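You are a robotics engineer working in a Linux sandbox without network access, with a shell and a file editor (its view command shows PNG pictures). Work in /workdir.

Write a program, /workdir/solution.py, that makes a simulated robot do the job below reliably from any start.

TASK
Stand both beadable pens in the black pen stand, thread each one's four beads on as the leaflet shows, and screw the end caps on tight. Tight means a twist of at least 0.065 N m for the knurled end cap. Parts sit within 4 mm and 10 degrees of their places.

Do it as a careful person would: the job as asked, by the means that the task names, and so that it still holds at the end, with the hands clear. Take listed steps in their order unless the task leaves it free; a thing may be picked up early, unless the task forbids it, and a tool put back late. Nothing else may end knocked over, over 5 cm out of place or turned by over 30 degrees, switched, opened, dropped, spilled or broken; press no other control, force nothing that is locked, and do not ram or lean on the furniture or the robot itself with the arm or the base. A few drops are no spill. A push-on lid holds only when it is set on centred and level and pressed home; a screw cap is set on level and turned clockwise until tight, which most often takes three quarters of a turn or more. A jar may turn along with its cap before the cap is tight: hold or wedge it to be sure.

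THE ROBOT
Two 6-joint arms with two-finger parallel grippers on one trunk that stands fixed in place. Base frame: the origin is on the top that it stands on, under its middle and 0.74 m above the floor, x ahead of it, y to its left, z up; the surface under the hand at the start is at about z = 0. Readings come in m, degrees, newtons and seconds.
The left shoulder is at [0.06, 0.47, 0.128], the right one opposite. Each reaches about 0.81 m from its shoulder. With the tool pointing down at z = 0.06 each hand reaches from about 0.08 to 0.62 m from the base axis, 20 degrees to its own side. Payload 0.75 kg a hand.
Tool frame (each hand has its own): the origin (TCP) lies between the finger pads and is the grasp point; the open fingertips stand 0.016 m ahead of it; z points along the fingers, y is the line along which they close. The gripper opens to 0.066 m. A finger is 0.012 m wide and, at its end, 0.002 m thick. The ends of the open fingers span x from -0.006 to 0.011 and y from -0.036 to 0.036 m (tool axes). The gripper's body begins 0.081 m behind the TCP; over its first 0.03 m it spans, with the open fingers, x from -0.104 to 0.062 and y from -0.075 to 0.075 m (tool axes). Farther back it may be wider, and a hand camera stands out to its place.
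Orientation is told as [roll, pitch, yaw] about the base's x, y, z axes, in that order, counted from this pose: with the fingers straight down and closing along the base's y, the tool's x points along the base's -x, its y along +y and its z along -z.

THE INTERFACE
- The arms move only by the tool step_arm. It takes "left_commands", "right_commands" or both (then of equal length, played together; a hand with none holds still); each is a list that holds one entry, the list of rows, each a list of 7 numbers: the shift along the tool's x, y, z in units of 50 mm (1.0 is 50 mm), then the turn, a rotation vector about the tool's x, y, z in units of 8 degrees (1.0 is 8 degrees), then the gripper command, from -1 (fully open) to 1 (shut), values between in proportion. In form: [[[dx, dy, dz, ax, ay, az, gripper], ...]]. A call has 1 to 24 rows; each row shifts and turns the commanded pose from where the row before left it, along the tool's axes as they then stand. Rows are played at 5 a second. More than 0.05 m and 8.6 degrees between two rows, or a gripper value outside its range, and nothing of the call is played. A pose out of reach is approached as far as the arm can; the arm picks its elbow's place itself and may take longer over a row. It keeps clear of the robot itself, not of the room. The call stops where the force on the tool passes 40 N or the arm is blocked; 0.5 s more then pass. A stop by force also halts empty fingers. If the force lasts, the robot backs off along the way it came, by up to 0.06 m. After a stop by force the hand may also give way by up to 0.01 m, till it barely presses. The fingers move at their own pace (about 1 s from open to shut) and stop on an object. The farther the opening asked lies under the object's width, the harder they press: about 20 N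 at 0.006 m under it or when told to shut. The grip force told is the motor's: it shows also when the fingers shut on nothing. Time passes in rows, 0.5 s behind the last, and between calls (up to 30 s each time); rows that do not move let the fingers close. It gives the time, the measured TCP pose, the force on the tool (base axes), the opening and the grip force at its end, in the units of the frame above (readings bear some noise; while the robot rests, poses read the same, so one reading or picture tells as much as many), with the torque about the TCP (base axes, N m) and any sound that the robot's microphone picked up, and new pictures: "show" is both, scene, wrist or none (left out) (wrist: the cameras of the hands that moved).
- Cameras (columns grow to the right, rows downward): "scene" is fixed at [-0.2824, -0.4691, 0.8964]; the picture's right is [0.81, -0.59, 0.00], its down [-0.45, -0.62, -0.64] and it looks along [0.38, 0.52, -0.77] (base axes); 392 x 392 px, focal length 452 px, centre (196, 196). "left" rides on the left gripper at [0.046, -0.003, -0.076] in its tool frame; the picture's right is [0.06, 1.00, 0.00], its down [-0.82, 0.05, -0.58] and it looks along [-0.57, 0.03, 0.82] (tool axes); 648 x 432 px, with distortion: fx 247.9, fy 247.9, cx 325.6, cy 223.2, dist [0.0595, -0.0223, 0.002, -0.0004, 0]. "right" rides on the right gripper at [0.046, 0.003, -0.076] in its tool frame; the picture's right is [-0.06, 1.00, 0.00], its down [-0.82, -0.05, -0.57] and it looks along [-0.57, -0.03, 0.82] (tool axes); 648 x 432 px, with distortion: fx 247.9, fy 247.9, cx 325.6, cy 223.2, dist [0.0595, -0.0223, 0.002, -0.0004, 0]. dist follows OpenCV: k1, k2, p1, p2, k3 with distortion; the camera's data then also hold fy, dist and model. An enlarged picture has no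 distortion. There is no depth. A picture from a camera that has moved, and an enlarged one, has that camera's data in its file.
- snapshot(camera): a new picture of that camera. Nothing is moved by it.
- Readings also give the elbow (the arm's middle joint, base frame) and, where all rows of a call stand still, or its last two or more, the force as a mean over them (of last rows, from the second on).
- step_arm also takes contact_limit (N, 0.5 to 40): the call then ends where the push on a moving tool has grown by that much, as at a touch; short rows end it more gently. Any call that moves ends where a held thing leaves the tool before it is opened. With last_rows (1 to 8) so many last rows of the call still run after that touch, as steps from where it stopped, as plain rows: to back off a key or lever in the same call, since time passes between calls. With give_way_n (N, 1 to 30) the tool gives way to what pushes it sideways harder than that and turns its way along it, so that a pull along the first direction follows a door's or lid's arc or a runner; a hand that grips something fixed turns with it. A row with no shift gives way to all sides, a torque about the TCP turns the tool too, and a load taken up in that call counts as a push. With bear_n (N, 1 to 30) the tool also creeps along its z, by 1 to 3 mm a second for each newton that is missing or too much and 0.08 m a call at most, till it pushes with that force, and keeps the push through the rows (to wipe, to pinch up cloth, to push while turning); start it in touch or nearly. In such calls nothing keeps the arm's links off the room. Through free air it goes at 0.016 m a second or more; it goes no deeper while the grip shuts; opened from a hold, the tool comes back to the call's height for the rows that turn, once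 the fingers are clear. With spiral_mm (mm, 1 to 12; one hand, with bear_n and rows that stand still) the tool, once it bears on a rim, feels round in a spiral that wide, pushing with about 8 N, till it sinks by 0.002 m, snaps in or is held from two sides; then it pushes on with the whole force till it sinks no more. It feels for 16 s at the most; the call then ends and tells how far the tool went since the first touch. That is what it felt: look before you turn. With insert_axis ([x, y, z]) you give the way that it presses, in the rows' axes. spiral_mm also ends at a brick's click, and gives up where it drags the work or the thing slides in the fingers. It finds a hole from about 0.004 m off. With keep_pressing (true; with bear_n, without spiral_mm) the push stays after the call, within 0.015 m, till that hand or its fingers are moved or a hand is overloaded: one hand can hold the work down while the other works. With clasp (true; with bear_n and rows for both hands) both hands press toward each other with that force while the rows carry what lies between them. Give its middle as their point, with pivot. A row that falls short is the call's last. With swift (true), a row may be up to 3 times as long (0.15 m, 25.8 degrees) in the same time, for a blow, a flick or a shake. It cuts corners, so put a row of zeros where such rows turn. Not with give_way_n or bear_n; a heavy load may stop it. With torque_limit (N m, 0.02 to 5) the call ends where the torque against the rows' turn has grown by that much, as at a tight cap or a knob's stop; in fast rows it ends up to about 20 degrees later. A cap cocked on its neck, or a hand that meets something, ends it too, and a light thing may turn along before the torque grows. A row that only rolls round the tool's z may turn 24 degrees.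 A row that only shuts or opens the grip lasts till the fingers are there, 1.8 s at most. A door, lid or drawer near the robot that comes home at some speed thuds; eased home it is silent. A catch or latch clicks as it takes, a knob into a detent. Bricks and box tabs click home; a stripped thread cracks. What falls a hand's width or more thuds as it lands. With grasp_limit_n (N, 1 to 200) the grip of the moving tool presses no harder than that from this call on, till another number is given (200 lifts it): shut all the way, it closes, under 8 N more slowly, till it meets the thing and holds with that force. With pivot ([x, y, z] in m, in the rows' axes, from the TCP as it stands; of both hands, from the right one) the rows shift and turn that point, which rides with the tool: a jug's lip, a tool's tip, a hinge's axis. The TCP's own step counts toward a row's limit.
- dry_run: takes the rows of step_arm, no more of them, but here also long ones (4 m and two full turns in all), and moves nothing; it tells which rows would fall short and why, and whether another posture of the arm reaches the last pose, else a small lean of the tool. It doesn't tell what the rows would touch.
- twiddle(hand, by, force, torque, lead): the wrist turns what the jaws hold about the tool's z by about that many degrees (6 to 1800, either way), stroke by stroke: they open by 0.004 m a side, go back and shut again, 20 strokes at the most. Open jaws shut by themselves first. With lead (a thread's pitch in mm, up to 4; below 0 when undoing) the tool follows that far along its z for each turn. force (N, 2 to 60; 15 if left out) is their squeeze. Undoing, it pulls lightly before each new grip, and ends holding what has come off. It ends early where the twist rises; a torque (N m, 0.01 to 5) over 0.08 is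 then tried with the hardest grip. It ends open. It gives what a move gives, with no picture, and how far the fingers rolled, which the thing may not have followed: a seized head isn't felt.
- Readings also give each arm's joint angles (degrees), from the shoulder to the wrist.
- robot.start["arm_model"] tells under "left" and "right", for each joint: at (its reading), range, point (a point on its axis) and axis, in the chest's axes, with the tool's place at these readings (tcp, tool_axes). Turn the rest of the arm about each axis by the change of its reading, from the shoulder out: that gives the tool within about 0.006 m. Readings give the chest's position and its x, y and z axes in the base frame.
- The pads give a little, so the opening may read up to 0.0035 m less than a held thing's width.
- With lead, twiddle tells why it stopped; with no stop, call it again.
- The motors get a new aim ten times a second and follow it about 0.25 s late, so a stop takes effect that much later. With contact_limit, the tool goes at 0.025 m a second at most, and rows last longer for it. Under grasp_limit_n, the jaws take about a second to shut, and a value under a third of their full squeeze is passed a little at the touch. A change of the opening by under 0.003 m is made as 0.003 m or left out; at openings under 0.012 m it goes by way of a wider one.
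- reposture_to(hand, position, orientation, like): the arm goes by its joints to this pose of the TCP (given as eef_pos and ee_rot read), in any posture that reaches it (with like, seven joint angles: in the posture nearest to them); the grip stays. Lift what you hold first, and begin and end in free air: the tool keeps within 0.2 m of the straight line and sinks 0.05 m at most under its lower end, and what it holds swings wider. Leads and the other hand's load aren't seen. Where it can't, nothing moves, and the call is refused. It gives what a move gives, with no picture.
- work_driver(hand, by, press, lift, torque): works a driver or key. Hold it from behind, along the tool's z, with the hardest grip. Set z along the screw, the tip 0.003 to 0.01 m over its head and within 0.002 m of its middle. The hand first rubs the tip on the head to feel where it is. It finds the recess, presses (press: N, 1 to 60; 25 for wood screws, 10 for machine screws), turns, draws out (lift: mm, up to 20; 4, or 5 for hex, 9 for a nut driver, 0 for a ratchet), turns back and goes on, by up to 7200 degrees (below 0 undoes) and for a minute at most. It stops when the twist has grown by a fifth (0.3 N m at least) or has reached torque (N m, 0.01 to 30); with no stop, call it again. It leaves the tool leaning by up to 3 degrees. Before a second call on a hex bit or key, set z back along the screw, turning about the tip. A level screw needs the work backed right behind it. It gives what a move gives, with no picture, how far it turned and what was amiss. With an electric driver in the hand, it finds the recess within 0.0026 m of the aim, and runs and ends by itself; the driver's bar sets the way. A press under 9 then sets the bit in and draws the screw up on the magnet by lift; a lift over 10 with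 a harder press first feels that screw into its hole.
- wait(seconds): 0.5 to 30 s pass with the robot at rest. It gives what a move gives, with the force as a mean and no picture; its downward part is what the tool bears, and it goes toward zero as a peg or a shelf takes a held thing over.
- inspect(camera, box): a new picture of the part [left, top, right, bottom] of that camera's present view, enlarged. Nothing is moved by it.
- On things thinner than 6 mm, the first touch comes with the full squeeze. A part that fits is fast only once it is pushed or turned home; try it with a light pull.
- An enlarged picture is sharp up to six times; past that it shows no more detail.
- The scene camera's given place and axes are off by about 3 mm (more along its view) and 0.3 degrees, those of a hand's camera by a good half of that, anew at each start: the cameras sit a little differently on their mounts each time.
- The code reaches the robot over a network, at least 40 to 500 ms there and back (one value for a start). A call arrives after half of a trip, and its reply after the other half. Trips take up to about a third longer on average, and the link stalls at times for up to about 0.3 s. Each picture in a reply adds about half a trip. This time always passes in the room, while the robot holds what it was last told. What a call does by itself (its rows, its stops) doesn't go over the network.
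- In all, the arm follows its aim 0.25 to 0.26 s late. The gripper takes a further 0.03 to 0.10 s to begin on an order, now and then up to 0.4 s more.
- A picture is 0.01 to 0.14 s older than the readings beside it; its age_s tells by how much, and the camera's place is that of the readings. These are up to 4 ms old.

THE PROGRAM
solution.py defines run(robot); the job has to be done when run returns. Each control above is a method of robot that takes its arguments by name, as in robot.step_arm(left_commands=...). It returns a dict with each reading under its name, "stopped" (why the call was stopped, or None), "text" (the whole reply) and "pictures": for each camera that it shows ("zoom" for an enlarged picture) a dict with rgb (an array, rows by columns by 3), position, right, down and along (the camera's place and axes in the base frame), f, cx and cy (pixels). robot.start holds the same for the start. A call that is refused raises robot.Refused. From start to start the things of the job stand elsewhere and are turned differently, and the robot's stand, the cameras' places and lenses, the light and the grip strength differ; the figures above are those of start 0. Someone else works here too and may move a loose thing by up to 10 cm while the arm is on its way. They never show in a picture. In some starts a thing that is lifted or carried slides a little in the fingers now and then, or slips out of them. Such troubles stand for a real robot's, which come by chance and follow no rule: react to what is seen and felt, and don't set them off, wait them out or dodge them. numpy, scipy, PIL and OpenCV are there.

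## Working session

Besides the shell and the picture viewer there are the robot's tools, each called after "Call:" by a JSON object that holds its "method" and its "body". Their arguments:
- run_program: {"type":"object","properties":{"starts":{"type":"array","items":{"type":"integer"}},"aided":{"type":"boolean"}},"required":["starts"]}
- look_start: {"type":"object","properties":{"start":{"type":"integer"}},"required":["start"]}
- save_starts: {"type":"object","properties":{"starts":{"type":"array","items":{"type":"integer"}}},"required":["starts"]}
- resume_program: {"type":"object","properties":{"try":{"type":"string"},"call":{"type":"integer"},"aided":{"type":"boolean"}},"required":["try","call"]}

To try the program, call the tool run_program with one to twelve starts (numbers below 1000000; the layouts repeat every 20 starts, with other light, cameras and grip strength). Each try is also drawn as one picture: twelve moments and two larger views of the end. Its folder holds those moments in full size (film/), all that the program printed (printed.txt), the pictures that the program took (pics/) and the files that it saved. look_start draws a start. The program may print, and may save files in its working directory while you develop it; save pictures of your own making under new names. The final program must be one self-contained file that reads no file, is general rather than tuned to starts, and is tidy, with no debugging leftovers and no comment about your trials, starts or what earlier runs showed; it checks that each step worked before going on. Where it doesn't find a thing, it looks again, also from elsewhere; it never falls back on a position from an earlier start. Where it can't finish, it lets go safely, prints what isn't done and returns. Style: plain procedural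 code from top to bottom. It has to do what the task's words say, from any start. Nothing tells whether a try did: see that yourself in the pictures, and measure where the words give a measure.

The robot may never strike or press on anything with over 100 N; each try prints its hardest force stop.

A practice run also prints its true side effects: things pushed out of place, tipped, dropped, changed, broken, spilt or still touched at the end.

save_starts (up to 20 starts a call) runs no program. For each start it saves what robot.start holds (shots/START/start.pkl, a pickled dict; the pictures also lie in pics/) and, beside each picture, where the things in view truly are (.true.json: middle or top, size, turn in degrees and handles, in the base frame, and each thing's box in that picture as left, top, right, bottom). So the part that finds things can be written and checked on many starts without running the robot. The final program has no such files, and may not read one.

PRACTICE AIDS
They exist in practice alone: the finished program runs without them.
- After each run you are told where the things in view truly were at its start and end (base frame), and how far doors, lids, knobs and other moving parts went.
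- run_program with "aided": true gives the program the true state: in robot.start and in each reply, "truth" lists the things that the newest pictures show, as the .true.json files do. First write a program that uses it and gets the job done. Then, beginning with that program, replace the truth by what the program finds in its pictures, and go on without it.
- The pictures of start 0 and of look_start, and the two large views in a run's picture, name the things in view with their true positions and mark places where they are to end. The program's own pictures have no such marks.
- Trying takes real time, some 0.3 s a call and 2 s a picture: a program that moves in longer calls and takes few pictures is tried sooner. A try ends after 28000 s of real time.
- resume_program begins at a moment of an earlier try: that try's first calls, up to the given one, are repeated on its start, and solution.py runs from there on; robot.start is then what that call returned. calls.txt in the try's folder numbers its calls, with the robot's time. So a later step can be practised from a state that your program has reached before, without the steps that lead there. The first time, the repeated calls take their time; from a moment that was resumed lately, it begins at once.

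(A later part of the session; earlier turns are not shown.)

```bash
cd /workdir/dev; cat src/20_vision.py src/30_plan.py
```

```text
# Shapes, given in mm. A shape is a list of convex solids along its own z axis. Each has corners, which give its
# outline, and faces, whose borders show as edges from the side that sees them run anticlockwise.

def ring(radius, height, sides):
    angles = (np.arange(sides) + 0.5) * 2 * np.pi / sides
    return np.c_[radius * np.cos(angles), radius * np.sin(angles), np.full(sides, height)] * MM


def solid(corners, faces=()):
    normals = [np.cross(face[1] - face[0], face[2] - face[1]) for face in faces]
    borders = [[a, b, normal] for face, normal in zip(faces, normals) for a, b in zip(face, np.roll(face, -1, 0))]
    return {"corners": np.vstack(corners), "borders": np.reshape(borders, (-1, 3, 3))}


def facets(rings):
    return [np.array([low[k - 1], low[k], high[k], high[k - 1]]) for low, high in zip(rings, rings[1:]) for k in range(len(low))]


def lathe(profile, top=(), bottom=(), sides=32):
    """A turned solid from (radius, height) pairs, with circles of the given radii on its ends."""
    rings = [ring(r, h, sides) for r, h in profile]
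    ends = [ring(r, profile[-1][1], sides) for r in top] + [ring(r, profile[0][1], sides)[::-1] for r in bottom]
    return solid(rings, ends + (facets(rings) if sides < 12 else []))


def rectangle(length, width, height, x=0, y=0):
    return (np.array([[1, 1, 0], [-1, 1, 0], [-1, -1, 0], [1, -1, 0]]) * [length, width, 0] / 2 + [x, y, height]) * MM


def both_sides(finger, opening):
    return [(finger + Y * opening / 2) * [1, side, 1] for side in (-1, 1)]


def lifted(part, height):
    return {"corners": part["corners"] + Z * height, "borders": part["borders"] + np.outer([1, 1, 0], Z * height)}


MAT = [solid([rectangle(175.2, 155.2, 5), rectangle(175.2, 155.2, 6)])]
FACETED = [(5.45, -7), (9, -2.95), (9, 2.95), (5.45, 7)]
SHAPES = {
    "round": [lathe([(9 * np.cos(a), 9 * np.sin(a)) for a in np.linspace(-1.095, 1.095, 13)], (4.5, 3.45), (4.5, 3.45))],
    "faceted": [lathe(FACETED, (3.4,), (3.4,), 8)],
    "spacer": [lathe([(6.5, -4), (7.5, -2.9), (7.5, 2.9), (6.5, 4)], (6.5, 3.45), (6.5, 3.45))],
    "cap": [lathe([(6.5, -7), (7, -6.4), (7, 6.4), (6.5, 7)], (6.5,), (6.5,))],
    "pen": [lathe([(9, 0), (9.5, 0.5), (9.5, 2.5), (9, 3)], (9,), (9,)), lathe([(6, 3), (6, 32.5), (5.5, 33)], (5.7,)),
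            lathe([(2, 33), (2, 95), (1, 96)])],
}
KNURLED = [{**SHAPES["cap"][0], "borders": np.vstack([SHAPES["cap"][0]["borders"],
                                                     np.stack([ring(7, -5.5, 14), ring(7, 5.5, 14), ring(1, 0, 14)], 1)])}]
PEN_FOOT = lathe([(0.5, -40), (6, -26.5), (6, 0)])
STAND = [solid([rectangle(56, 140, 0), rectangle(56, 140, 48)],
               [rectangle(56, 140, 48), rectangle(11.4, 11.4, 48, 0, 40), rectangle(11.4, 11.4, 48, 0, -40)])]
LEAFLET = [solid([rectangle(0, 420, 0), rectangle(0, 420, 265, 96.5)])]
FINGERTIP = np.array([[x, y, 16] for x in (8, -2) for y in (0, 1.5)] +
                     [[x, y, -14] for x in (15.5, -10.5) for y in (1.4, 7.7)]) * MM
FINGER = np.array([[8, 0, 16], [8, 1.5, 16], [-2, 0, 16], [-2, 1.5, 16], [30, 23, -54], [31, 4, -60],
                   [-26, 4, -69], [-26, 23, -60], [25, 25, -80], [-21, 4, -80]]) * MM


# Pictures. A view is one undistorted picture with the place of its camera.

def camera_of(picture):
    axes = np.stack([picture["right"], picture["down"], picture["along"]], 1)
    return np.array(picture["position"]), Rotation.from_matrix(axes).as_matrix()


def placed(view):
    """Sets the view's camera by its arm's present calibration, and marks what the fingers hide."""
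    view["tool"] = pose_at(view["arm"], view["q"])
    view["camera"] = compose(view["tool"], view["arm"]["camera"])
    view["hidden"] = np.zeros(view["rgb"].shape[:2], np.uint8)
    for finger in both_sides(FINGER, view["width"]):
        blot(view, view["hidden"], spread(view["tool"], finger), 0.6 * MM)
    return view


def view_of(arm, picture):
    drawn = arm["drawn"]
    q = joints_for(drawn, compose(camera_of(picture), inverse(drawn["camera"])))
    return placed({"arm": arm, "q": q, "width": arm["width"], "rgb": picture["rgb"], "f": picture["f"],
                   "centre": np.array([picture["cx"], picture["cy"]]) - 0.5})


def look(robot, arm, points=None, margin=0.0):
    """A new view from the hand's camera, enlarged to show the points and a margin round them."""
    lens = robot.start["pictures"][arm["name"]]
    size = np.array(lens["rgb"].shape[1::-1])
    corner, box = np.zeros(2), size
    if points is not None:
        p, R = compose(tool_pose(arm), arm["camera"])
        ahead = (np.atleast_2d(points) - p) @ R
        depths = np.maximum(ahead[:, 2:], 0.02)
        pixels = lens["f"] * ahead[:, :2] / depths + [lens["cx"], lens["cy"]]
        border = lens["f"] * margin * norm(ahead)[:, None] / depths ** 2
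        low, high = np.clip((pixels - border).min(0), 0, size), np.clip((pixels + border).max(0), 0, size)
        box = size * np.clip(((high - low) / size).max(), 1 / 6, 1)
        corner = np.clip((low + high - box) / 2, 0, size - box)
    reply = robot.inspect(camera=arm["name"], box=[int(v) for v in (*corner, *(corner + box))])
    return view_of(arm, reply["pictures"]["zoom"])


def past_load(view):
    """The view with what the hand holds marked as hiding."""
    load, hidden = view["arm"]["load"], view["hidden"].copy()
    for part in shape_of(load) if load else []:
        blot(view, hidden, spread(compose(view["tool"], load["in_hand"]), part["corners"]), 1.5 * MM)
    return {**view, "hidden": hidden}


def project(view, points):
    ahead = (points - view["camera"][0]) @ view["camera"][1]
    return view["f"] * ahead[..., :2] / np.maximum(ahead[..., 2:], 5 * MM) + view["centre"]


def pixels_per_metre(view, point):
    return view["f"] / norm(point - view["camera"][0])


def blot(view, mask, points, margin):
    """Marks where a convex solid, grown by the margin, shows in the picture."""
    outline = cv2.convexHull(np.round(project(view, points)).astype(np.int32))
    cv2.fillConvexPoly(mask, outline, 1)
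    cv2.polylines(mask, [outline], True, 1, 1 + min(int(2 * margin * pixels_per_metre(view, points.mean(0))), 300))


def sample(image, pixels):
    pixels = pixels.astype(np.float32)
    return cv2.remap(image, pixels[..., 0], pixels[..., 1], cv2.INTER_LINEAR, borderMode=cv2.BORDER_REPLICATE)


def in_sight(view, pixels):
    hidden = view["hidden"]
    size = np.array(hidden.shape[::-1])
    column, row = np.moveaxis(np.clip(pixels, 0, size - 1).astype(int), -1, 0)
    return ((pixels > 3) & (pixels < size - 4)).all(-1) & (hidden[row, column] == 0)


def along_lines(view, starts, ends, step):
    """Points at even steps in the picture along straight lines, with their pixels and the normals there."""
    ways = project(view, ends) - project(view, starts)
    run = np.r_[0, np.cumsum(np.minimum(norm(ways), 100 * step))]
    marks = np.arange(0.3 * step, run[-1], step)
    line = np.searchsorted(run, marks) - 1
    points = starts[line] + (ends - starts)[line] * ((marks - run[line]) / np.diff(run)[line])[:, None]
    return points, project(view, points), unit(ways[line, ::-1]) * [1, -1]


def edges_of(view, shape, pose, step):
    """Where the shape's edges should show: points, their pixels and the normals there."""
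    eye = (view["camera"][0] - pose[0]) @ pose[1]
    found, nearer = [], []
    for part in sorted(shape, key=lambda part: abs(part["corners"][:, 2].mean() - eye[2])):
        corners, borders = spread(pose, part["corners"]), part["borders"]
        pixels = project(view, corners).astype(np.float32)
        order = cv2.convexHull(pixels, returnPoints=False)[:, 0]
        borders = borders[((eye - borders[:, 0]) * borders[:, 2]).sum(1) > 0]
        outer = along_lines(view, corners[order], corners[np.roll(order, 1)], step)
        inner = along_lines(view, spread(pose, borders[:, 0]), spread(pose, borders[:, 1]), step)
        for edges, keep in ((outer, np.ones(len(outer[0]), bool)), (inner, inside_by(inner[1], pixels[order]) > 1)):
            for outline in nearer:
                keep &= inside_by(edges[1], outline) < -1
            found.append([values[keep] for values in edges])
        nearer.append(pixels[order])
    return [np.vstack(values) for values in zip(*found)]


def inside_by(pixels, outline):
    """How many pixels deep each point lies inside a convex outline."""
    inward = unit(np.roll(outline, -1, 0) - outline)[:, ::-1] * [-1, 1]
    return (pixels @ inward.T - (outline * inward).sum(1)).min(1)


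def nearest_edges(image, pixels, normals, reach, grain):
    """For each point, how far along its normal the likeliest edge lies, and how strong that is."""
    places = np.linspace(-reach - grain, reach + grain, 2 * int(np.clip(2 * reach / grain, 4, 40)) + 5)
    line = pixels[:, None] + normals[:, None] * places[:, None]
    across, aside = normals[:, None] * grain, normals[:, None, ::-1] * [1, -1] * grain
    slope = sum(sample(image, line + across + k * aside) - sample(image, line - across + k * aside) for k in (-1.5, 0, 1.5))
    drift = sample(image, line + aside) - sample(image, line - aside)
    strength = norm(slope) / 3
    inner = strength[:, 1:-1]
    peaks = (inner >= strength[:, :-2]) & (inner > strength[:, 2:]) & (norm(drift)[:, 1:-1] < inner)
    best = (peaks * np.sqrt(inner) * np.exp(-0.7 * (places[1:-1] / reach) ** 2)).argmax(1)
    before, top, after = (strength[np.arange(len(best)), best + k] for k in range(3))
    between = 0.5 * (before - after) / np.minimum(before - 2 * top + after, -1e-6)
    return places[best + 1] + np.clip(between, -1, 1) * (places[1] - places[0]), top * peaks.any(1)


def fit(views, shape, guess, doubt, reach):
    """Lays a shape onto the edges in the views. Doubt (m and rad, in base axes) tells how far the guess may be
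    off; edges are sought within the reach. Gives the pose, the share of edges found and the information matrix."""
    pose, prior = guess, np.diag(1 / np.square(doubt))
    images = [cv2.GaussianBlur(view["rgb"].astype(np.float32), (0, 0), 0.8) for view in views]
    for shrink in (1, 0.8, 0.6, 0.45, 0.3, 0.2, 0.12, 0.08):
        rows, misses, strengths, widths = [], [], [], []
        for view, image in zip(views, images):
            scale = pixels_per_metre(view, pose[0])
            points, pixels, normals = edges_of(view, shape, pose, 6)
            seen = in_sight(view, pixels)
            points, pixels, normals = points[seen], pixels[seen], normals[seen]
            if len(points) < 8:
                continue
            width = max(reach * scale * shrink, 2.0)
            miss, strength = nearest_edges(image, pixels, normals, width, max(1.0, width / 12))
            p, R = view["camera"]
            pull = np.c_[normals * view["f"], -((pixels - view["centre"]) * normals).sum(1)] @ R.T
            pull /= ((points - p) @ R[:, 2])[:, None]
            rows.append(np.c_[pull, np.cross(points - pose[0], pull)])
            misses.append(miss)
            strengths.append(strength)
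            widths.append(np.full(len(miss), width))
        if not rows:
            return guess, 0.0, prior
        rows, misses, strengths, widths = (np.concatenate(part) for part in (rows, misses, strengths, widths))
        trust = np.clip(strengths / 10 - 0.3, 0, 1) / (0.5 * widths) ** 2
        step = np.zeros(6)
        for _ in range(5):
            weights = trust / (1 + ((misses - rows @ step) / (0.35 * widths)) ** 2) ** 2
            information = rows.T @ (rows * weights[:, None])
            step = np.linalg.solve(information + prior, rows.T @ (weights * misses) - prior @ change_between(guess, pose))
        pose = changed(pose, step)
    return pose, np.mean((np.abs(misses - rows @ step) < 1.2) & (strengths > 5)), information + prior


# The table seen from above

def table_grid(centre, size, cell, height):
    x, y = (centre[k] + np.arange(-size[k] / 2, size[k] / 2, cell) for k in (0, 1))
    return np.stack([*np.meshgrid(x, y), np.full((len(y), len(x)), height)], -1)


def woodiness(view):
    """1 where the picture shows bare wood, 0 where it shows something grey, black or white."""
    warmth = cv2.GaussianBlur(view["rgb"][..., 0].astype(np.float32) - view["rgb"][..., 2], (0, 0), 1)
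    return np.clip(warmth / (0.5 * np.percentile(warmth[view["hidden"] == 0], 85) + 1e-6) - 0.4, 0, 1)


def find_rectangle(views, size, height, centre, extent, yaws, open_side=False):
    """The level rectangle of that size that stands out best from the wood round it, and by how much (0 to 1).
    With open_side, its side toward +x is not looked for."""
    cell, band = 2 * MM, 8 * MM
    grid = table_grid(centre, np.add(extent, norm(np.array(size)) + 2 * band), cell, height)
    wood = np.full(grid.shape[:2], -1, np.float32)
    for view in views:
        pixels = project(view, grid)
        wood = np.maximum(wood, np.where(in_sight(view, pixels), sample(woodiness(view), pixels), -1))
    wood = np.where(wood < 0, 0, wood - 0.5).astype(np.float32)
    half = int((norm(np.array(size)) / 2 + band) / cell)
    patch = table_grid([0, 0], [(2 * half + 0.5) * cell] * 2, cell, 0)
    patch -= patch[half, half]
    best = 0.0, None
    for yaw in yaws:
        local = (patch @ turn(Z * yaw))[..., :2]
        beyond = (np.abs(local) - np.array(size) / 2).max(-1)
        template = np.sign(beyond) * (np.abs(beyond) < band) * ((local[..., 0] < 0) | (not open_side))
        scores = cv2.matchTemplate(wood, template.astype(np.float32), cv2.TM_CCORR) * 2 / np.abs(template).sum()
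        _, score, _, (column, row) = cv2.minMaxLoc(scores)
        if score > best[0]:
            best = score, level_pose(*grid[row + half, column + half, :2], 0, yaw)
    return best[1], best[0]


# Small parts seen from near by

PATCH_SCALE, PATCH_HALF, PATCH_PLAY = 3000, 48, 11
AXES = np.array([[np.sin(tilt) * np.cos(way), np.sin(tilt) * np.sin(way), np.cos(tilt)] for tilt in rad(np.arange(0, 91, 6))
                 for way in np.linspace(0, 2 * np.pi, int(60 * np.sin(tilt)) + 1, endpoint=False)])


def edge_ways(image, grain):
    """The way of the edges at each pixel, as a complex number of twice their normal's angle; short where they are weak."""
    down, right = np.gradient(20 * np.sqrt(image + 10), axis=(0, 1))
    energy = cv2.GaussianBlur((down ** 2 + right ** 2).mean(-1), (0, 0), 1.2)
    return ((right + 1j * down) ** 2).mean(-1) / (energy + grain)


def patch_of(view, point):
    """The view turned to look straight at the point, at a fixed scale, with the ways of its edges."""
    p, R = view["camera"]
    patch = {"camera": (p, turn_between(R[:, 2], unit(point - p)) @ R), "f": PATCH_SCALE * norm(point - p), "centre": PATCH_HALF}
    steps = (np.arange(2 * PATCH_HALF + 1) - PATCH_HALF) / PATCH_SCALE
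    pixels = project(view, point + np.stack(np.meshgrid(steps, steps), -1) @ patch["camera"][1][:, :2].T)
    blur = max(0.5, 0.5 * pixels_per_metre(view, point) / PATCH_SCALE)
    patch["rgb"] = sample(cv2.GaussianBlur(view["rgb"].astype(np.float32), (0, 0), blur), pixels)
    patch["seen"] = in_sight(view, pixels)
    ways = edge_ways(patch["rgb"], 4) * patch["seen"]
    patch["ways"] = np.stack([cv2.GaussianBlur(part.astype(np.float32), (0, 0), 0.6) for part in (ways.real, ways.imag)])
    return patch


def match_shape(patch, form, axes):
    """For each axis, how well the form's edges match the patch, and the pose in which they do."""
    p, R = patch["camera"]
    middle, side = p + R[:, 2] * patch["f"] / PATCH_SCALE, 2 * PATCH_PLAY + 1
    shape = KNURLED if form == "cap" else SHAPES[form]
    windows = np.lib.stride_tricks.sliding_window_view(patch["ways"], (side, side), (1, 2))
    windows = np.moveaxis(windows, 0, 2).reshape(*windows.shape[1:3], 2, -1)
    slants, ways = np.round(deg(np.arccos(np.clip(axes @ R[:, 2], -1, 1))) / 4) * 4, np.arctan2(axes @ R[:, 1], axes @ R[:, 0])
    scores, poses = np.full(len(axes), -np.inf), [None] * len(axes)
    for slant in np.unique(slants):
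        for spin in (0, 11, 22.5, 34) if form == "faceted" else (0,):
            turned = turn(Y * rad(slant)) @ turn(Z * rad(spin))
            _, pixels, normals = edges_of(patch, shape, (middle, R @ turned), 3)
            places, normals = (pixels - PATCH_HALF) @ [1, 1j], (normals @ [1, 1j]) ** 2
            for k in np.flatnonzero(slants == slant):
                at = places * np.exp(1j * ways[k]) + (PATCH_HALF - PATCH_PLAY + 0.5) * (1 + 1j)
                row, column = at.imag.astype(int), at.real.astype(int)
                wanted = (normals * np.exp(2j * ways[k])).astype(np.complex64).view(np.float32).reshape(-1, 2)
                match = np.einsum("ij,ijk", wanted, windows[row, column])
                down, right = divmod(match.argmax(), side)
                score = match.max() - 0.15 * patch["seen"][row + down, column + right].sum()
                if score > scores[k]:
                    shift = np.array([right - PATCH_PLAY, down - PATCH_PLAY, 0]) / PATCH_SCALE
                    scores[k], poses[k] = score, (middle + R @ shift, R @ turn(Z * ways[k]) @ turned)
    return scores, poses


# Keeping clear. The arm is a set of balls, and all else a set of rounded boxes.

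HAND_BODY = np.array([[x, y, -100, 29] for x in (-8, 6) for y in range(-57, 58, 19)] +
                     [[50, 0, -83, 22], [-42, 0, -120, 29], [-80, 0, -127, 40], [0, 0, -145, 48], [0, 0, -195, 50]]) * MM
PEN_BALLS = np.array([[0, 0, z, 9.5 if z == 0 else 6] for z in range(-36, 97, 6)]) * MM
PINS = [(-60, -52), (-60, 0), (-60, 52), (-10, -26), (-10, 26)]
LEAFLET_LEAN = rad(20)
TABLE = level_pose(0, 0, 0, 0)


def hand_balls(opening):
    back = np.array([1, 3, 6, 10, 16, 24, 34, 46, 61, 78]) * MM
    r = np.minimum(1.5 * MM + 0.22 * back, 20 * MM) / 2
    across = (-2 * MM - 0.28 * back + r, 3 * MM - 0.02 * back, 8 * MM + 0.26 * back - r)
    fingers = [np.c_[x, side * (opening / 2 + 0.05 * back + r), 16 * MM - back, r + 0.04 * back] for x in across for side in (-1, 1)]
    return np.vstack([*fingers, HAND_BODY])


def moved_balls(pose, balls):
    return np.c_[spread(pose, balls[:, :3]), balls[:, 3]]


def laden_balls(arm):
    balls, load = hand_balls(arm["width"]), arm["load"]
    if not load:
        return balls
    return np.vstack([balls, moved_balls(load["in_hand"], PEN_BALLS if load["form"] == "pen" else np.array([[0, 0, 0, 9 * MM]]))])


def box_on(pose, middle, size, rounding=0.0):
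    return spread(pose, np.multiply(middle, MM)), pose[1], np.multiply(size, MM / 2), rounding * MM


def floors(world):
    """The boxes that loose things can lie on."""
    boxes = [box_on(TABLE, [0, 0, -500], [4000, 4000, 1000])]
    boxes += [box_on(board, [0, 0, 0], [180, 160, 12]) for board in world["boards"].values()]
    boxes += [box_on(board, [58, 0, 25], [33, 33, 50]) for board in world["boards"].values()]
    return boxes + ([box_on(world["stand"], [0, 0, 24], [56, 140, 48])] if world["stand"] else [])


def fixtures(world):
    """The scene camera's mast, the arms' feet and the leaflet, or the room that the leaflet may take."""
    boxes = [box_on(TABLE, [0, 0, 10], [0, 0, 40], 58), box_on((X * 0.02, turn(Y * rad(-18))), [0, 0, 300], [0, 0, 600], 34)]
    boxes += [box_on(TABLE, arm["base"][0] * [1000, 1000, 0], [100, 100, 0], 55) for arm in world["arms"]]
    if not world["leaflet"]:
        return boxes + [box_on(TABLE, [480, 0, 140], [500, 800, 280])]
    face = compose(world["leaflet"], (np.zeros(3), turn(Y * LEAFLET_LEAN)))
    return boxes + [box_on(face, [0, 0, 142], [0, 430, 284], 6), box_on(world["leaflet"], [150, 0, 135], [100, 430, 270])]


def boxes_of(thing):
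    if thing["pose"] is None:
        return []
    if thing["form"] == "pen":
        return [box_on(thing["pose"], [0, 0, 50], [0, 0, 92], 9.5), box_on(thing["pose"], [0, 0, -17], [0, 0, 34], 6)]
    return [box_on(thing["pose"], [0, 0, 0], [0, 0, 0], 9)]


def obstacles(world, without=None):
    """All that the arms must not touch, but for one thing."""
    boxes = floors(world) + fixtures(world)
    boxes += [box_on(TABLE, [0, side * 1080, 0], [4000, 1000, 4000]) for side in (-1, 1)]
    boxes += [box_on(board, [x, y, 6], [0, 0, 5], 1.8) for board in world["boards"].values() for x, y in PINS]
    boxes += [box for thing in world["pens"] + world["parts"] if thing is not without for box in boxes_of(thing)]
    return stacked(boxes)


def stacked(boxes):
    return [np.array(values) for values in zip(*boxes)]


def gaps(balls, boxes):
    """How far each ball is from each box."""
    middles, turns, halves, roundings = boxes
    beyond = np.abs((balls[:, :3] - middles[:, None]) @ turns) - halves[:, None]
    return (norm(np.maximum(beyond, 0)) + np.minimum(beyond.max(-1), 0) - roundings[:, None] - balls[:, 3]).T


def floor_under(world, points):
    height = np.zeros(np.shape(points)[:-1])
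    for middle, R, half, _ in floors(world):
        height = np.maximum(height, (middle[2] + half[2]) * (np.abs((points - middle) @ R) < half)[..., :2].all(-1))
    return height


def clearance(arm, q, balls, boxes):
    """The least gap between the arm at these joint angles and the boxes."""
    pose, (_, shoulder, elbow, wrist, _, _), _ = links(arm, q)
    limbs = np.vstack([np.linspace(wrist, elbow, 6)[1:], [0.75 * elbow + 0.25 * shoulder]])
    return gaps(np.vstack([moved_balls(pose, balls), np.c_[limbs, np.full(6, 0.045)]]), boxes).min()


def strain(arm, q):
    """0 for an easy posture, growing toward the joints' limits, infinite at them."""
    low, high = arm["limits"].T.copy()
    low[2:5], high[3] = rad([22, -80, 22]), rad(80)
    low[0], high[0] = np.sort(rad([-55, 130]) * -arm["side"])
    room = deg(np.minimum(q - low, high - q))
    return np.inf if room.min() < 4 else float(np.square(np.maximum(1 - room / 25, 0)).sum())


def trouble(arm, poses, balls, boxes):
    """How awkward it is to go through poses that end near things; infinite where it can't be done."""
    joints = [joints_for(arm, pose) for pose in poses]
    worst = max(strain(arm, q) for q in joints)
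    if worst == np.inf or np.ptp(joints, axis=0).max() > 2:
        return np.inf
    room = [clearance(arm, q, balls, boxes) for q in joints]
    return worst + 2 * max(1 - min(room[:-1]) / (7 * MM), 0) ** 2 if min(room) > 0.7 * MM else np.inf


def holding(point, target, R):
    """The tool's pose that has a point of the tool at the target."""
    return target - R @ point, R


# Getting about

def raised(arm, q, height):
    """The posture with the tool lifted to a height, drawn in as far as the reach asks."""
    p, R = pose_at(arm, q)
    if p[2] >= height:
        return q
    behind = arm["base"][0] + R[:, 2] * arm["lengths"][2]
    wrist = np.r_[p[:2], height] - behind
    flat = norm(wrist[:2])
    wrist[:2] *= np.clip(flat, 0.2, np.sqrt(max(0.585 ** 2 - wrist[2] ** 2, 0.04))) / flat
    lifted = joints_for(arm, (behind + wrist, R))
    lifted[5] = q[5] + (lifted[5] - q[5] + np.pi) % (2 * np.pi) - np.pi
    return np.clip(lifted, arm["limits"][:, 0] + rad(4), arm["limits"][:, 1] - rad(4))


def ways_between(arm, start, end):
    """Ways from one posture to another: ever higher ones, and at last with the arm drawn in."""
    for height in (0, 0.05, 0.08, 0.12, 0.17, 0.22, 0.27, 0.33):
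        yield [start, raised(arm, start, height), raised(arm, end, height), end]
    for height in (0.12, 0.2, 0.28):
        ends = raised(arm, start, height), raised(arm, end, height)
        yield [start, ends[0], *(np.r_[q[0], rad([-15, 85, 0, 110]), q[5]] for q in ends), ends[1], end]


def travel(robot, world, arm, goal):
    """Takes the tool to a pose by the lowest way that keeps clear; gives why it was stopped, or None."""
    start, end = arm["q"], joints_for(arm, goal)
    boxes, balls = obstacles(world), laden_balls(arm)
    ends = [(q, clearance(arm, q, balls, boxes)) for q in (start, end)]
    best = -np.inf, None
    for stations in ways_between(arm, start, end):
        spare = np.inf
        for q in (q for a, b in zip(stations, stations[1:]) for q in steps_between(arm, a, b, 0.012)):
            wanted = min(0.02, *(gap + 0.06 * np.abs(q - at).max() for at, gap in ends))
            spare = min(spare, clearance(arm, q, balls, boxes) - wanted)
            if spare < best[0]:
                break
        best = max(best, (spare, stations), key=lambda way: way[0])
        if spare > -3 * MM:
            break
    if best[0] < -14 * MM:
        return "no clear way"
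    for before, q in zip(best[1], best[1][1:]):
        if np.abs(q - before).max() > 1e-6:
            stopped = drive(robot, arm, [q], 0.025 if arm["load"] else 0.04)
            if stopped:
                return stopped
    return None


def park(robot, world, arm):
    if not arm["parked"]:
        arm["parked"] = not travel(robot, world, arm, (arm["base"][0] + [0.2, 0, 0.18], DOWN))


def employ(robot, world, arm):
    """Gets the other arm out of this one's way."""
    for other in world["arms"]:
        if other is not arm:
            park(robot, world, other)
    arm["parked"] = False
    return arm


def nearer_arm(world, point):
    return min(world["arms"], key=lambda arm: norm(arm["base"][0] - point))


def go_and_face(robot, world, arm, point, distance, dislike):
    """Takes the hand's camera to where it sees a point just over the fingertips, from about that distance.
    dislike rates each direction from the point to the camera, with its joint angles. Tells whether it got there."""
    if not arm["load"] and arm["grip"] > -1:
        set_opening(robot, arm, FULL_OPENING)
    boxes, balls, options = obstacles(world), laden_balls(arm), []
    for farther in (1, 1.2):
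        sighted = arm["camera"][0] + unit(Z - X * (0.22 if arm["load"] else 0.36)) * distance * farther
        for pitch in range(-30, 46, 15):
            for yaw in range(-180, 180, 20):
                pose = holding(sighted, point, tool_turn(yaw, pitch))
                q, way = joints_for(arm, pose), unit(spread(pose, arm["camera"][0]) - point)
                options.append((dislike(way, q) + strain(arm, q) + farther + 0.15 * norm(q - arm["q"]), pose, q, way))
    tries = 0
    for cost, pose, q, way in sorted(options, key=lambda option: option[0]):
        sightline = np.c_[point + np.outer(np.arange(0.03, 0.15, 0.01), way), np.full(12, 7 * MM)]
        if cost < np.inf and tries < 3 and clearance(arm, q, balls, boxes) > 0.015 and gaps(sightline, boxes).min() > 0:
            tries += 1
            if not travel(robot, world, arm, pose):
                return True
    return False
```

```bash
cd /workdir/dev; cat src/40_calibrate.py src/50_find.py
```

```text
# Calibration. The fingertips tell how each camera sits on its hand, and the boards' mats how far each arm's
# readings are off.

MAT_SIZE = 0.176, 0.156
# How far off these may be: the six joints' readings, the base's place and turn, the camera's turn about the TCP.
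ARM_DOUBT = np.r_[rad([0.8, 0.5, 0.8, 2.5, 2.5, 3]), np.array([7, 3, 3]) * MM, rad([0.5, 0.5, 0.001, 0.25, 0.25, 0.001])]


def sight_fingers(arm, views):
    """Sets the camera's place on the hand so that the fingertips show where they are; tells whether they did."""
    hand = np.zeros(3), np.eye(3)
    shape = [solid([tip]) for tip in both_sides(FINGERTIP, arm["width"])]
    views = [{**view, "camera": arm["drawn"]["camera"], "hidden": 0 * view["hidden"]} for view in views]
    pose, share, _ = fit(views, shape, hand, [3 * MM] * 3 + [0.002] * 3, 6 * MM)
    if share > 0.45:
        arm["camera"] = arm["mount"] = compose(inverse(pose), arm["drawn"]["camera"])
    return share > 0.45


def sight_mat(world, view, name, centre, extent):
    """Finds a board's mat in a view and keeps the sighting for the calibration."""
    guess, score = find_rectangle([view], MAT_SIZE, 6 * MM, centre, extent, rad(np.arange(-30, 31, 3)))
    if score < 0.25:
        return
    pose, share, information = fit([view], MAT, guess, [0.03] * 3 + [0.1] * 3, 12 * MM)
    if share > 0.7 and in_sight(view, project(view, spread(pose, MAT[0]["corners"]))).sum() >= 6:
        errors = np.linalg.inv(information) + np.diag(np.r_[[0.6 * MM] * 3, [0.003] * 3] ** 2)
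        world["sightings"].append({"view": view, "board": name, "pose": compose(inverse(view["camera"]), pose),
                                   "weight": np.linalg.cholesky(np.linalg.inv(errors)).T})
        world["boards"].setdefault(name, guess)
        mat = project(view, spread(pose, table_grid([0, 0], (0.14, 0.12), 5 * MM, 6 * MM)))
        view["arm"]["greys"].append(np.median(sample(view["rgb"], mat)[in_sight(view, mat)], 0))
        solve_calibration(world)


def solve_calibration(world):
    """Sets the arms' errors and the boards' places so that all sightings agree."""
    arms, boards, doubt = world["arms"], world["boards"], np.tile(ARM_DOUBT, 2)
    for _ in range(4):
        errors = np.concatenate([arm["errors"] for arm in arms])
        rows, misses = [np.eye(30, 30 + 3 * len(boards)) / doubt[:, None]], [errors / doubt]
        for sighting in world["sightings"]:
            arm, name = sighting["view"]["arm"], sighting["board"]
            tool, pivots, axes = links(arm, sighting["view"]["q"])
            seen = compose(compose(tool, arm["camera"]), sighting["pose"])
            axes = np.vstack([axes, np.eye(3), tool[1].T])
            sweeps = np.cross(axes, seen[0] - np.vstack([pivots, [pivots[0]] * 3, [tool[0]] * 3]))
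            row, first = np.zeros((6, rows[0].shape[1])), 15 * (arm is arms[1])
            row[:, first:first + 15] = np.insert(np.c_[sweeps, axes], 6, np.eye(3, 6), 0).T
            row[[0, 1, 5], 30 + 3 * list(boards).index(name) + np.arange(3)] = -1
            miss = sighting["weight"] @ change_between(boards[name], seen)
            trust = (1 + miss @ miss / 16) ** -0.25
            rows.append(trust * sighting["weight"] @ row)
            misses.append(trust * miss)
        step = -np.linalg.lstsq(np.vstack(rows), np.concatenate(misses), rcond=1e-12)[0]
        for arm, values in zip(arms, (errors + step[:30]).reshape(2, 15)):
            arm.update(errors=values, offset=values[:6], base=changed(arm["drawn"]["base"], values[6:12]),
                       camera=compose((np.zeros(3), turn(values[12:])), arm["mount"]))
        for name, (x, y, yaw) in zip(list(boards), step[30:].reshape(-1, 3)):
            boards[name] = changed(boards[name], np.array([x, y, 0, 0, 0, yaw]))


def find_leaflet(world, views):
    middle = np.mean([board[0] for board in world["boards"].values()], 0)
    guess, score = find_rectangle(views, (0.06, 0.42), 0, middle + X * 0.25, (0.36, 0.3), rad(np.arange(-30, 31, 2)), True)
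    if score > 0.12:
        world["leaflet"] = fit(views, LEAFLET, shifted(guess, guess[1] @ X * -0.03), [0.01, 0.02, MM, 0.003, 0.003, 0.05], 12 * MM)[0]


def view_board(robot, world, arm, name, distance):
    """Sights a board from a posture unlike those that this arm has sighted from."""
    taken = [sighting["view"]["q"] for sighting in world["sightings"] if sighting["view"]["arm"] is arm] + [arm["q"]]
    board = world["boards"][name]
    if go_and_face(robot, world, arm, board[0], distance, lambda way, q: -norm((taken - q) * [2, 1.5, 1.5, 1.5, 1.5, 0.5]).min()):
        view = look(robot, arm, board[0], 0.16)
        sight_mat(world, view, name, board[0], (0.12, 0.12))
        return [view]
    return []


def calibrate(robot, world):
    """Finds the boards and the leaflet and sets both arms right; gives the views taken, or None if it failed."""
    views = []
    for arm in world["arms"]:
        employ(robot, world, arm)
        for x, y in ((0.2, 0.19), (0.12, 0.12), (0.28, 0.26), (0.12, 0.26), (0.28, 0.12)):
            centre = np.array([x, y * arm["side"], 0])
            if go_and_face(robot, world, arm, centre, 0.44, lambda way, q: -4 * way[2]):
                fingers = sight_fingers(arm, [look(robot, arm, spread(tool_pose(arm), Z * 0.012), 0.028)])
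                views.append(look(robot, arm))
                if fingers:
                    sight_mat(world, views[-1], arm["name"], centre, (0.36, 0.34))
            if arm["name"] in world["boards"]:
                break
        else:
            return None
    find_leaflet(world, views)
    for arm, other in (world["arms"][::-1], world["arms"]):
        employ(robot, world, arm)
        for name, distance in [(arm["name"], 0.4)] * 2 + [(other["name"], 0.4)] * 2 + [(arm["name"], 0.3)] * 3:
            views += view_board(robot, world, arm, name, distance)
    views = [placed(view) for view in views]
    find_leaflet(world, views)
    counts = [sum(sighting["view"]["arm"] is arm for sighting in world["sightings"]) for arm in world["arms"]]
    return views if world["leaflet"] and min(counts) >= 4 else None


# Finding things. Colours are given as their shares of red, green and blue.

COLOURS = [("red", 0.65, 0.17), ("green", 0.24, 0.5), ("blue", 0.18, 0.27), ("purple", 0.36, 0.2), ("yellow", 0.51, 0.38),
           ("yellow", 0.41, 0.39), ("white", 0.34, 0.34), ("white", 0.42, 0.34), ("pink", 0.52, 0.22), ("teal", 0.13, 0.44)]
FORMS = {"red": "round", "green": "round", "blue": "round", "purple": "round", "yellow": "faceted", "white": "faceted",
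         "gold": "spacer", "silver": "spacer", "cap": "cap"}
LEAST_MATCH = {"round": 52, "faceted": 75, "spacer": 52, "cap": 56}
HALF_HEIGHT = {"round": 8 * MM, "faceted": 7 * MM, "spacer": 4 * MM, "cap": 7 * MM}
BARREL, BARREL_TOP, ROD_TIP, PEN_POINT = 18 * MM, 33 * MM, 96 * MM, -40 * MM


def colour_shares(arm, rgb):
    balanced = (rgb + 1.0) / np.median(arm["greys"], 0)
    return balanced / balanced.sum(-1, keepdims=True)


def colour_index(arm, rgb):
    return norm(colour_shares(arm, rgb)[..., None, :] - np.array([[r, g, 1 - r - g] for _, r, g in COLOURS])).argmin(-1)


def middle_tone(view, pixels):
    """The median colour at these pixels, without those that glare."""
    rgb = sample(view["rgb"], pixels).reshape(-1, 3)
    true_to_life = rgb.max(1) < 245
    return np.median(rgb[true_to_life] if true_to_life.mean() > 0.1 else rgb, 0)


def colour_at(view, point, radius):
    """The name of the colour that shows round a point."""
    steps = np.linspace(-0.75, 0.75, 15) * radius * pixels_per_metre(view, point)
    return COLOURS[colour_index(view["arm"], middle_tone(view, project(view, point) + np.stack(np.meshgrid(steps, steps), -1)))][0]


def on_near_end(view, pose, form, radii):
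    """The pixels of circles on the end of a part that faces the camera."""
    height = np.sign((view["camera"][0] - pose[0]) @ pose[1][:, 2]) * HALF_HEIGHT[form] / MM
    return project(view, spread(pose, np.array([ring(radius, height, 16) for radius in radii])))


def name_of(view, form, pose):
    """The name of the part of this form that shows at a pose. A spacer's colour is truest round its hole."""
    if form == "spacer":
        shares = colour_shares(view["arm"], middle_tone(view, on_near_end(view, pose, form, (2.8, 3.1, 4.2, 5.2))))
        note("metal", shares)
        return "gold" if shares[2] < 0.19 else "silver"
    colour = colour_at(view, pose[0], 6 * MM)
    return "cap" if form == "cap" and colour == "white" else colour


def stack_height(pen):
    return BARREL_TOP + sum(2 * HALF_HEIGHT[part["form"]] for part in pen["stack"])


def shape_of(thing):
    if thing["form"] != "pen":
        return SHAPES[thing["form"]]
    shape, height = SHAPES["pen"][:2], BARREL_TOP
    for part in thing["stack"]:
        body = lathe([(0.96 * r, h) for r, h in FACETED], (5.2,)) if part["form"] == "faceted" else SHAPES[part["form"]][0]
        shape = shape + [lifted(body, height + HALF_HEIGHT[part["form"]])]
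        height += 2 * HALF_HEIGHT[part["form"]]
    if height < ROD_TIP:
        shape = shape + [lathe([(2, height / MM), (2, 95), (1, 96)])]
    return shape + ([] if thing["upright"] else [PEN_FOOT])


def lowest(thing, R):
    """How far the thing, so turned, reaches below its origin."""
    return -min((part["corners"] @ R[2]).min() for part in shape_of(thing))


def settled(world, view, part, pose):
    """The pose moved along the line of sight to where the part rests on what is under it."""
    eye = view["camera"][0]
    point = pose[0]
    for _ in range(2):
        height = floor_under(world, point) + lowest(part, pose[1])
        point = eye + (pose[0] - eye) * (height - eye[2]) / (pose[0][2] - eye[2])
    return point, pose[1]


def roundness(image, seen):
    """How much a picture of the table, in cells of 1 mm, looks like the outline of a part round each cell."""
    ways, steps = edge_ways(image, 16) * seen, np.arange(-10, 11)
    offsets, support = steps + 1j * steps[:, None], []
    for quarter in range(4):
        radial = np.exp(2j * np.angle(offsets))
        arcs = radial * (np.abs(np.abs(offsets) - 7.5) < 2.5) * np.maximum((radial * 1j ** quarter).real, 0) ** 2
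        arcs /= np.abs(arcs).sum()
        support.append(cv2.filter2D(ways.real, -1, arcs.real) + cv2.filter2D(ways.imag, -1, arcs.imag))
    return cv2.GaussianBlur(np.sort(support, 0)[:2].mean(0) * seen, (0, 0), 1)


def spots_in(world, view, centre):
    """The places round a centre, on the table or on top of the stand and the blocks, where a part may lie."""
    image, spots = cv2.GaussianBlur(view["rgb"].astype(np.float32), (0, 0), 0.7), []
    pens = [box for pen in world["pens"] for box in boxes_of(pen)]
    for level, hiding in ((0.011, floors(world)[3:]), (0.056, [])):
        covered = {**view, "hidden": view["hidden"].copy()}
        for middle, R, half, rounding in hiding + fixtures(world) + pens:
            corners = spread((middle, R), np.vstack([rectangle(2000, 2000, z) for z in (-1000, 1000)]) * half)
            if ((corners - view["camera"][0]) @ view["camera"][1][:, 2]).max() > 0.05:
                blot(view, covered["hidden"], corners, 0.8 * rounding)
        grid = table_grid(centre, (0.44, 0.44), MM, level)
        pixels = project(view, grid)
        scores = roundness(sample(image, pixels), in_sight(covered, pixels))
        peaks = (scores == cv2.dilate(scores, np.ones((15, 15)))) & (scores > 0.12)
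        spots += [(score, spot) for score, spot in zip(scores[peaks], grid[peaks]) if abs(floor_under(world, spot) - level) < 0.02]
    return [spot for _, spot in sorted(spots, key=lambda spot: -spot[0])]


def weigh(view, point):
    """For each form that has the colour at a point: how well it matches with each axis, and the poses of those.
    Parts mostly lie on an end, and caps also on their side."""
    patch, colour, weighed = patch_of(view, point), colour_at(view, point, 6 * MM), {}
    forms = {"white": ["faceted", "spacer", "cap"], "yellow": ["faceted", "spacer"]}.get(colour, ["round"])
    for form in forms if patch["seen"].mean() > 0.6 and colour in FORMS else []:
        scores, poses = match_shape(patch, form, AXES)
        weighed[form] = scores + 8 * (AXES[:, 2] > 0.999) + 8 * (AXES[:, 2] < 0.01) * (form == "cap") - LEAST_MATCH[form], poses
    return weighed


def survey(robot, world, centre, lean):
    """Looks at the table round a centre, from the side that lean points to, and notes the parts that are new."""
    arm = employ(robot, world, nearer_arm(world, centre))
    if not go_and_face(robot, world, arm, centre, 0.32, lambda way, q: 4 * norm(way - unit(Z + lean))):
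        return
    for spot in spots_in(world, look(robot, arm, centre, 0.16), centre)[:12]:
        if all(norm(part["pose"][0] - spot) > 13 * MM for part in world["parts"]):
            view = look(robot, arm, spot, 0.02)
            found = [(scores.max(), form, poses[scores.argmax()]) for form, (scores, poses) in weigh(view, spot).items()]
            score, form, pose = max(found, key=lambda option: option[0], default=(-99, None, None))
            note("spot", spot, form and name_of(view, form, pose), score)
            if score > -8:
                part = {"name": name_of(view, form, pose), "form": form, "sure": False}
                world["parts"].append({**part, "pose": settled(world, view, part, pose)})


def examine(robot, world, part):
    """Looks at a part from near by, from as many sides as it takes to be sure of its name and its axis."""
    arm = employ(robot, world, nearer_arm(world, part["pose"][0]))
    totals, ways, misses = {}, [], 0

    def dislike(way, q):
        return 4 * (1 - abs(way @ part["pose"][1][:, 2])) + sum(3 * max(1 - norm(way - other) / 0.6, 0) for other in ways)

    while len(ways) < 5 and misses < 2 and go_and_face(robot, world, arm, part["pose"][0], 0.16, dislike):
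        view = look(robot, arm, part["pose"][0], 0.02)
        ways.append(unit(view["camera"][0] - part["pose"][0]))
        weighed = weigh(view, part["pose"][0])
        note("examine", part["name"], part["pose"], {n: s.max() for n, (s, p) in weighed.items()})
        if all(scores.max() < 0 for scores, _ in weighed.values()):
            misses += 1
            continue
        totals = {form: totals.get(form, 0) + scores for form, (scores, _) in weighed.items()}
        form = max(totals, key=lambda form: totals[form].max())
        best = totals[form].argmax()
        point, R = fit([view], SHAPES[form], weighed[form][1][best], [2 * MM] * 3 + [0.03] * 3, 0.8 * MM)[0]
        part.update(name=name_of(view, form, (point, R)), form=form, pose=(point, R if best else turn_between(R[:, 2], Z) @ R))
        facing = ways[-1] @ R[:, 2]
        rivals = [totals[other] for other in totals if other != form] + [totals[form][np.abs(AXES @ AXES[best]) < np.cos(rad(30))]]
        if totals[form][best] - max(rival.max() for rival in rivals) > 10 and (abs(facing) > 0.55 or form in ("round", "faceted")):
            middle, round_it = np.median(sample(view["rgb"], on_near_end(view, (point, R), form, (1.2, 4.6))), (1, 2))
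            if form == "cap" and (middle < 0.55 * round_it) == (facing > 0):
                part["pose"] = point, part["pose"][1] @ DOWN
            part["sure"] = True
            note("examined", part["name"], part["pose"], middle / round_it)
            return
    forget(world, part)


def forget(world, part):
    world["parts"] = [other for other in world["parts"] if other is not part]


def search_points(world, near):
    """Places to survey, and from which side: first round a point, then all over the table, then from other sides."""
    grid = [np.array([x, y, 0]) for x in (0.05, 0.2, 0.35) for y in np.arange(-0.45, 0.46, 0.18)]
    grid += [np.array([0.5, y, 0]) for y in (-0.45, -0.3, 0.3, 0.45)]
    points = [near * [1, 1, 0]] + sorted(grid, key=lambda point: norm(point - near))
    leans = [-0.35 * X, 0.35 * Y, -0.35 * Y, 0.3 * X]
    return ([(point, leans[k % 3]) for k, point in enumerate(points[:7])] + [(point, leans[k % 3 + 1]) for k, point in enumerate(points)] +
            [(point, leans[(k + 1) % 3]) for k, point in enumerate(points[7:])])


def locate(robot, world, name, near):
    """The loose part of that name that is nearest to a point, after as much looking as it takes; or None."""
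    for place in [None, *search_points(world, near)]:
        if place:
            survey(robot, world, *place)
        alike = [part for part in world["parts"] if (part["form"] == "round") == (FORMS[name] == "round")]
        alike = [part for part in alike if part["name"] == name or part["form"] != "round"]
        for part in sorted(alike, key=lambda part: (part["name"] != name, norm(part["pose"][0] - near))):
            if not part["sure"]:
                examine(robot, world, part)
            if part["sure"] and part["name"] == name:
                return part
    return None


def sight_part(view, part, pose, spread_of_axis):
    """The part's exact pose near an expected one whose axis may be off by so many degrees; None if it isn't there."""
    axis = pose[1][:, 2]
    axes = AXES[AXES[:, 2] >= np.cos(rad(spread_of_axis)) - 1e-6] @ turn_between(Z, axis).T
    scores, poses = match_shape(patch_of(view, pose[0]), part["form"], axes)
    guess = poses[(scores - 40 * (1 - axes @ axis)).argmax()]
    doubt = [2 * MM] * 3 + [rad(1 + spread_of_axis / 8)] * 3
    found, share, _ = fit([view], shape_of(part), guess, doubt, 0.8 * MM)
    note("sight", part["name"], pose, found, scores.max(), share, name_of(view, part["form"], found))
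    there = scores.max() > 0.7 * LEAST_MATCH[part["form"]] and name_of(view, part["form"], found) == part["name"]
    return found if there else None


def pen_points(pose, low=0.0, high=ROD_TIP):
    return spread(pose, np.outer([low, high], Z))


def sight_pen(views, pen, pose, shift, lean):
    """The pen's exact pose near an expected one that may be off by a shift and a lean, with the share of its edges
    that was found; the share is 0 unless its barrel's colour shows."""
    shape, doubt = shape_of(pen), [shift, shift, shift / 2 if pen["upright"] else shift, rad(lean), rad(lean), rad(lean)]
    for reach in (4 * MM, 1.2 * MM):
        pose, share, _ = fit(views, shape, pose, doubt, reach)
    coloured = pen["stack"] or any(colour_at(view, spread(pose, Z * BARREL), 4 * MM) == pen["name"] for view in views)
    note("pen", pen["name"], len(views), shape, pose, share, coloured)
    return pose, share * bool(coloured)


def find_stand(world, views, centre, extent):
    guess, score = find_rectangle(views, (0.056, 0.14), 0.048, centre, extent, rad(np.arange(-60, 61, 3)))
    if score > 0.4:
        pose, share, _ = fit(views, STAND, guess, [0.01, 0.01, MM, 0.003, 0.003, 0.1], 8 * MM)
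        note("stand", score, share, pose)
        if share > 0.4:
            move_stand(world, pose)
            return True
    return False


def move_stand(world, pose):
    world["stand"] = level_pose(*pose[0][:2], 0, turn_of(pose[1])[2])
    for pen in world["pens"]:
        if pen["seated"]:
            pen["pose"] = seat_of(world, pen)


def seat_of(world, pen):
    return compose(world["stand"], (np.array([0, pen["hole"], 0.048]), np.eye(3)))


def refind_stand(robot, world, arm):
    """Looks for the stand anew, from three sides."""
    middle = np.mean([board[0] for board in world["boards"].values()], 0)
    centre, views = world["stand"][0] if world["stand"] else middle, []
    for lean in (-0.3 * X, 0.3 * Y, -0.3 * Y):
        if go_and_face(robot, world, arm, centre + Z * 0.15, 0.22, lambda way, q: 4 * norm(way - unit(Z + lean))):
            views.append(past_load(look(robot, arm)))
    return bool(views) and find_stand(world, views, centre, (0.3, 0.3))


def locate_pen(robot, world, pen, near):
    return pen if pen["pose"] is not None else None
```

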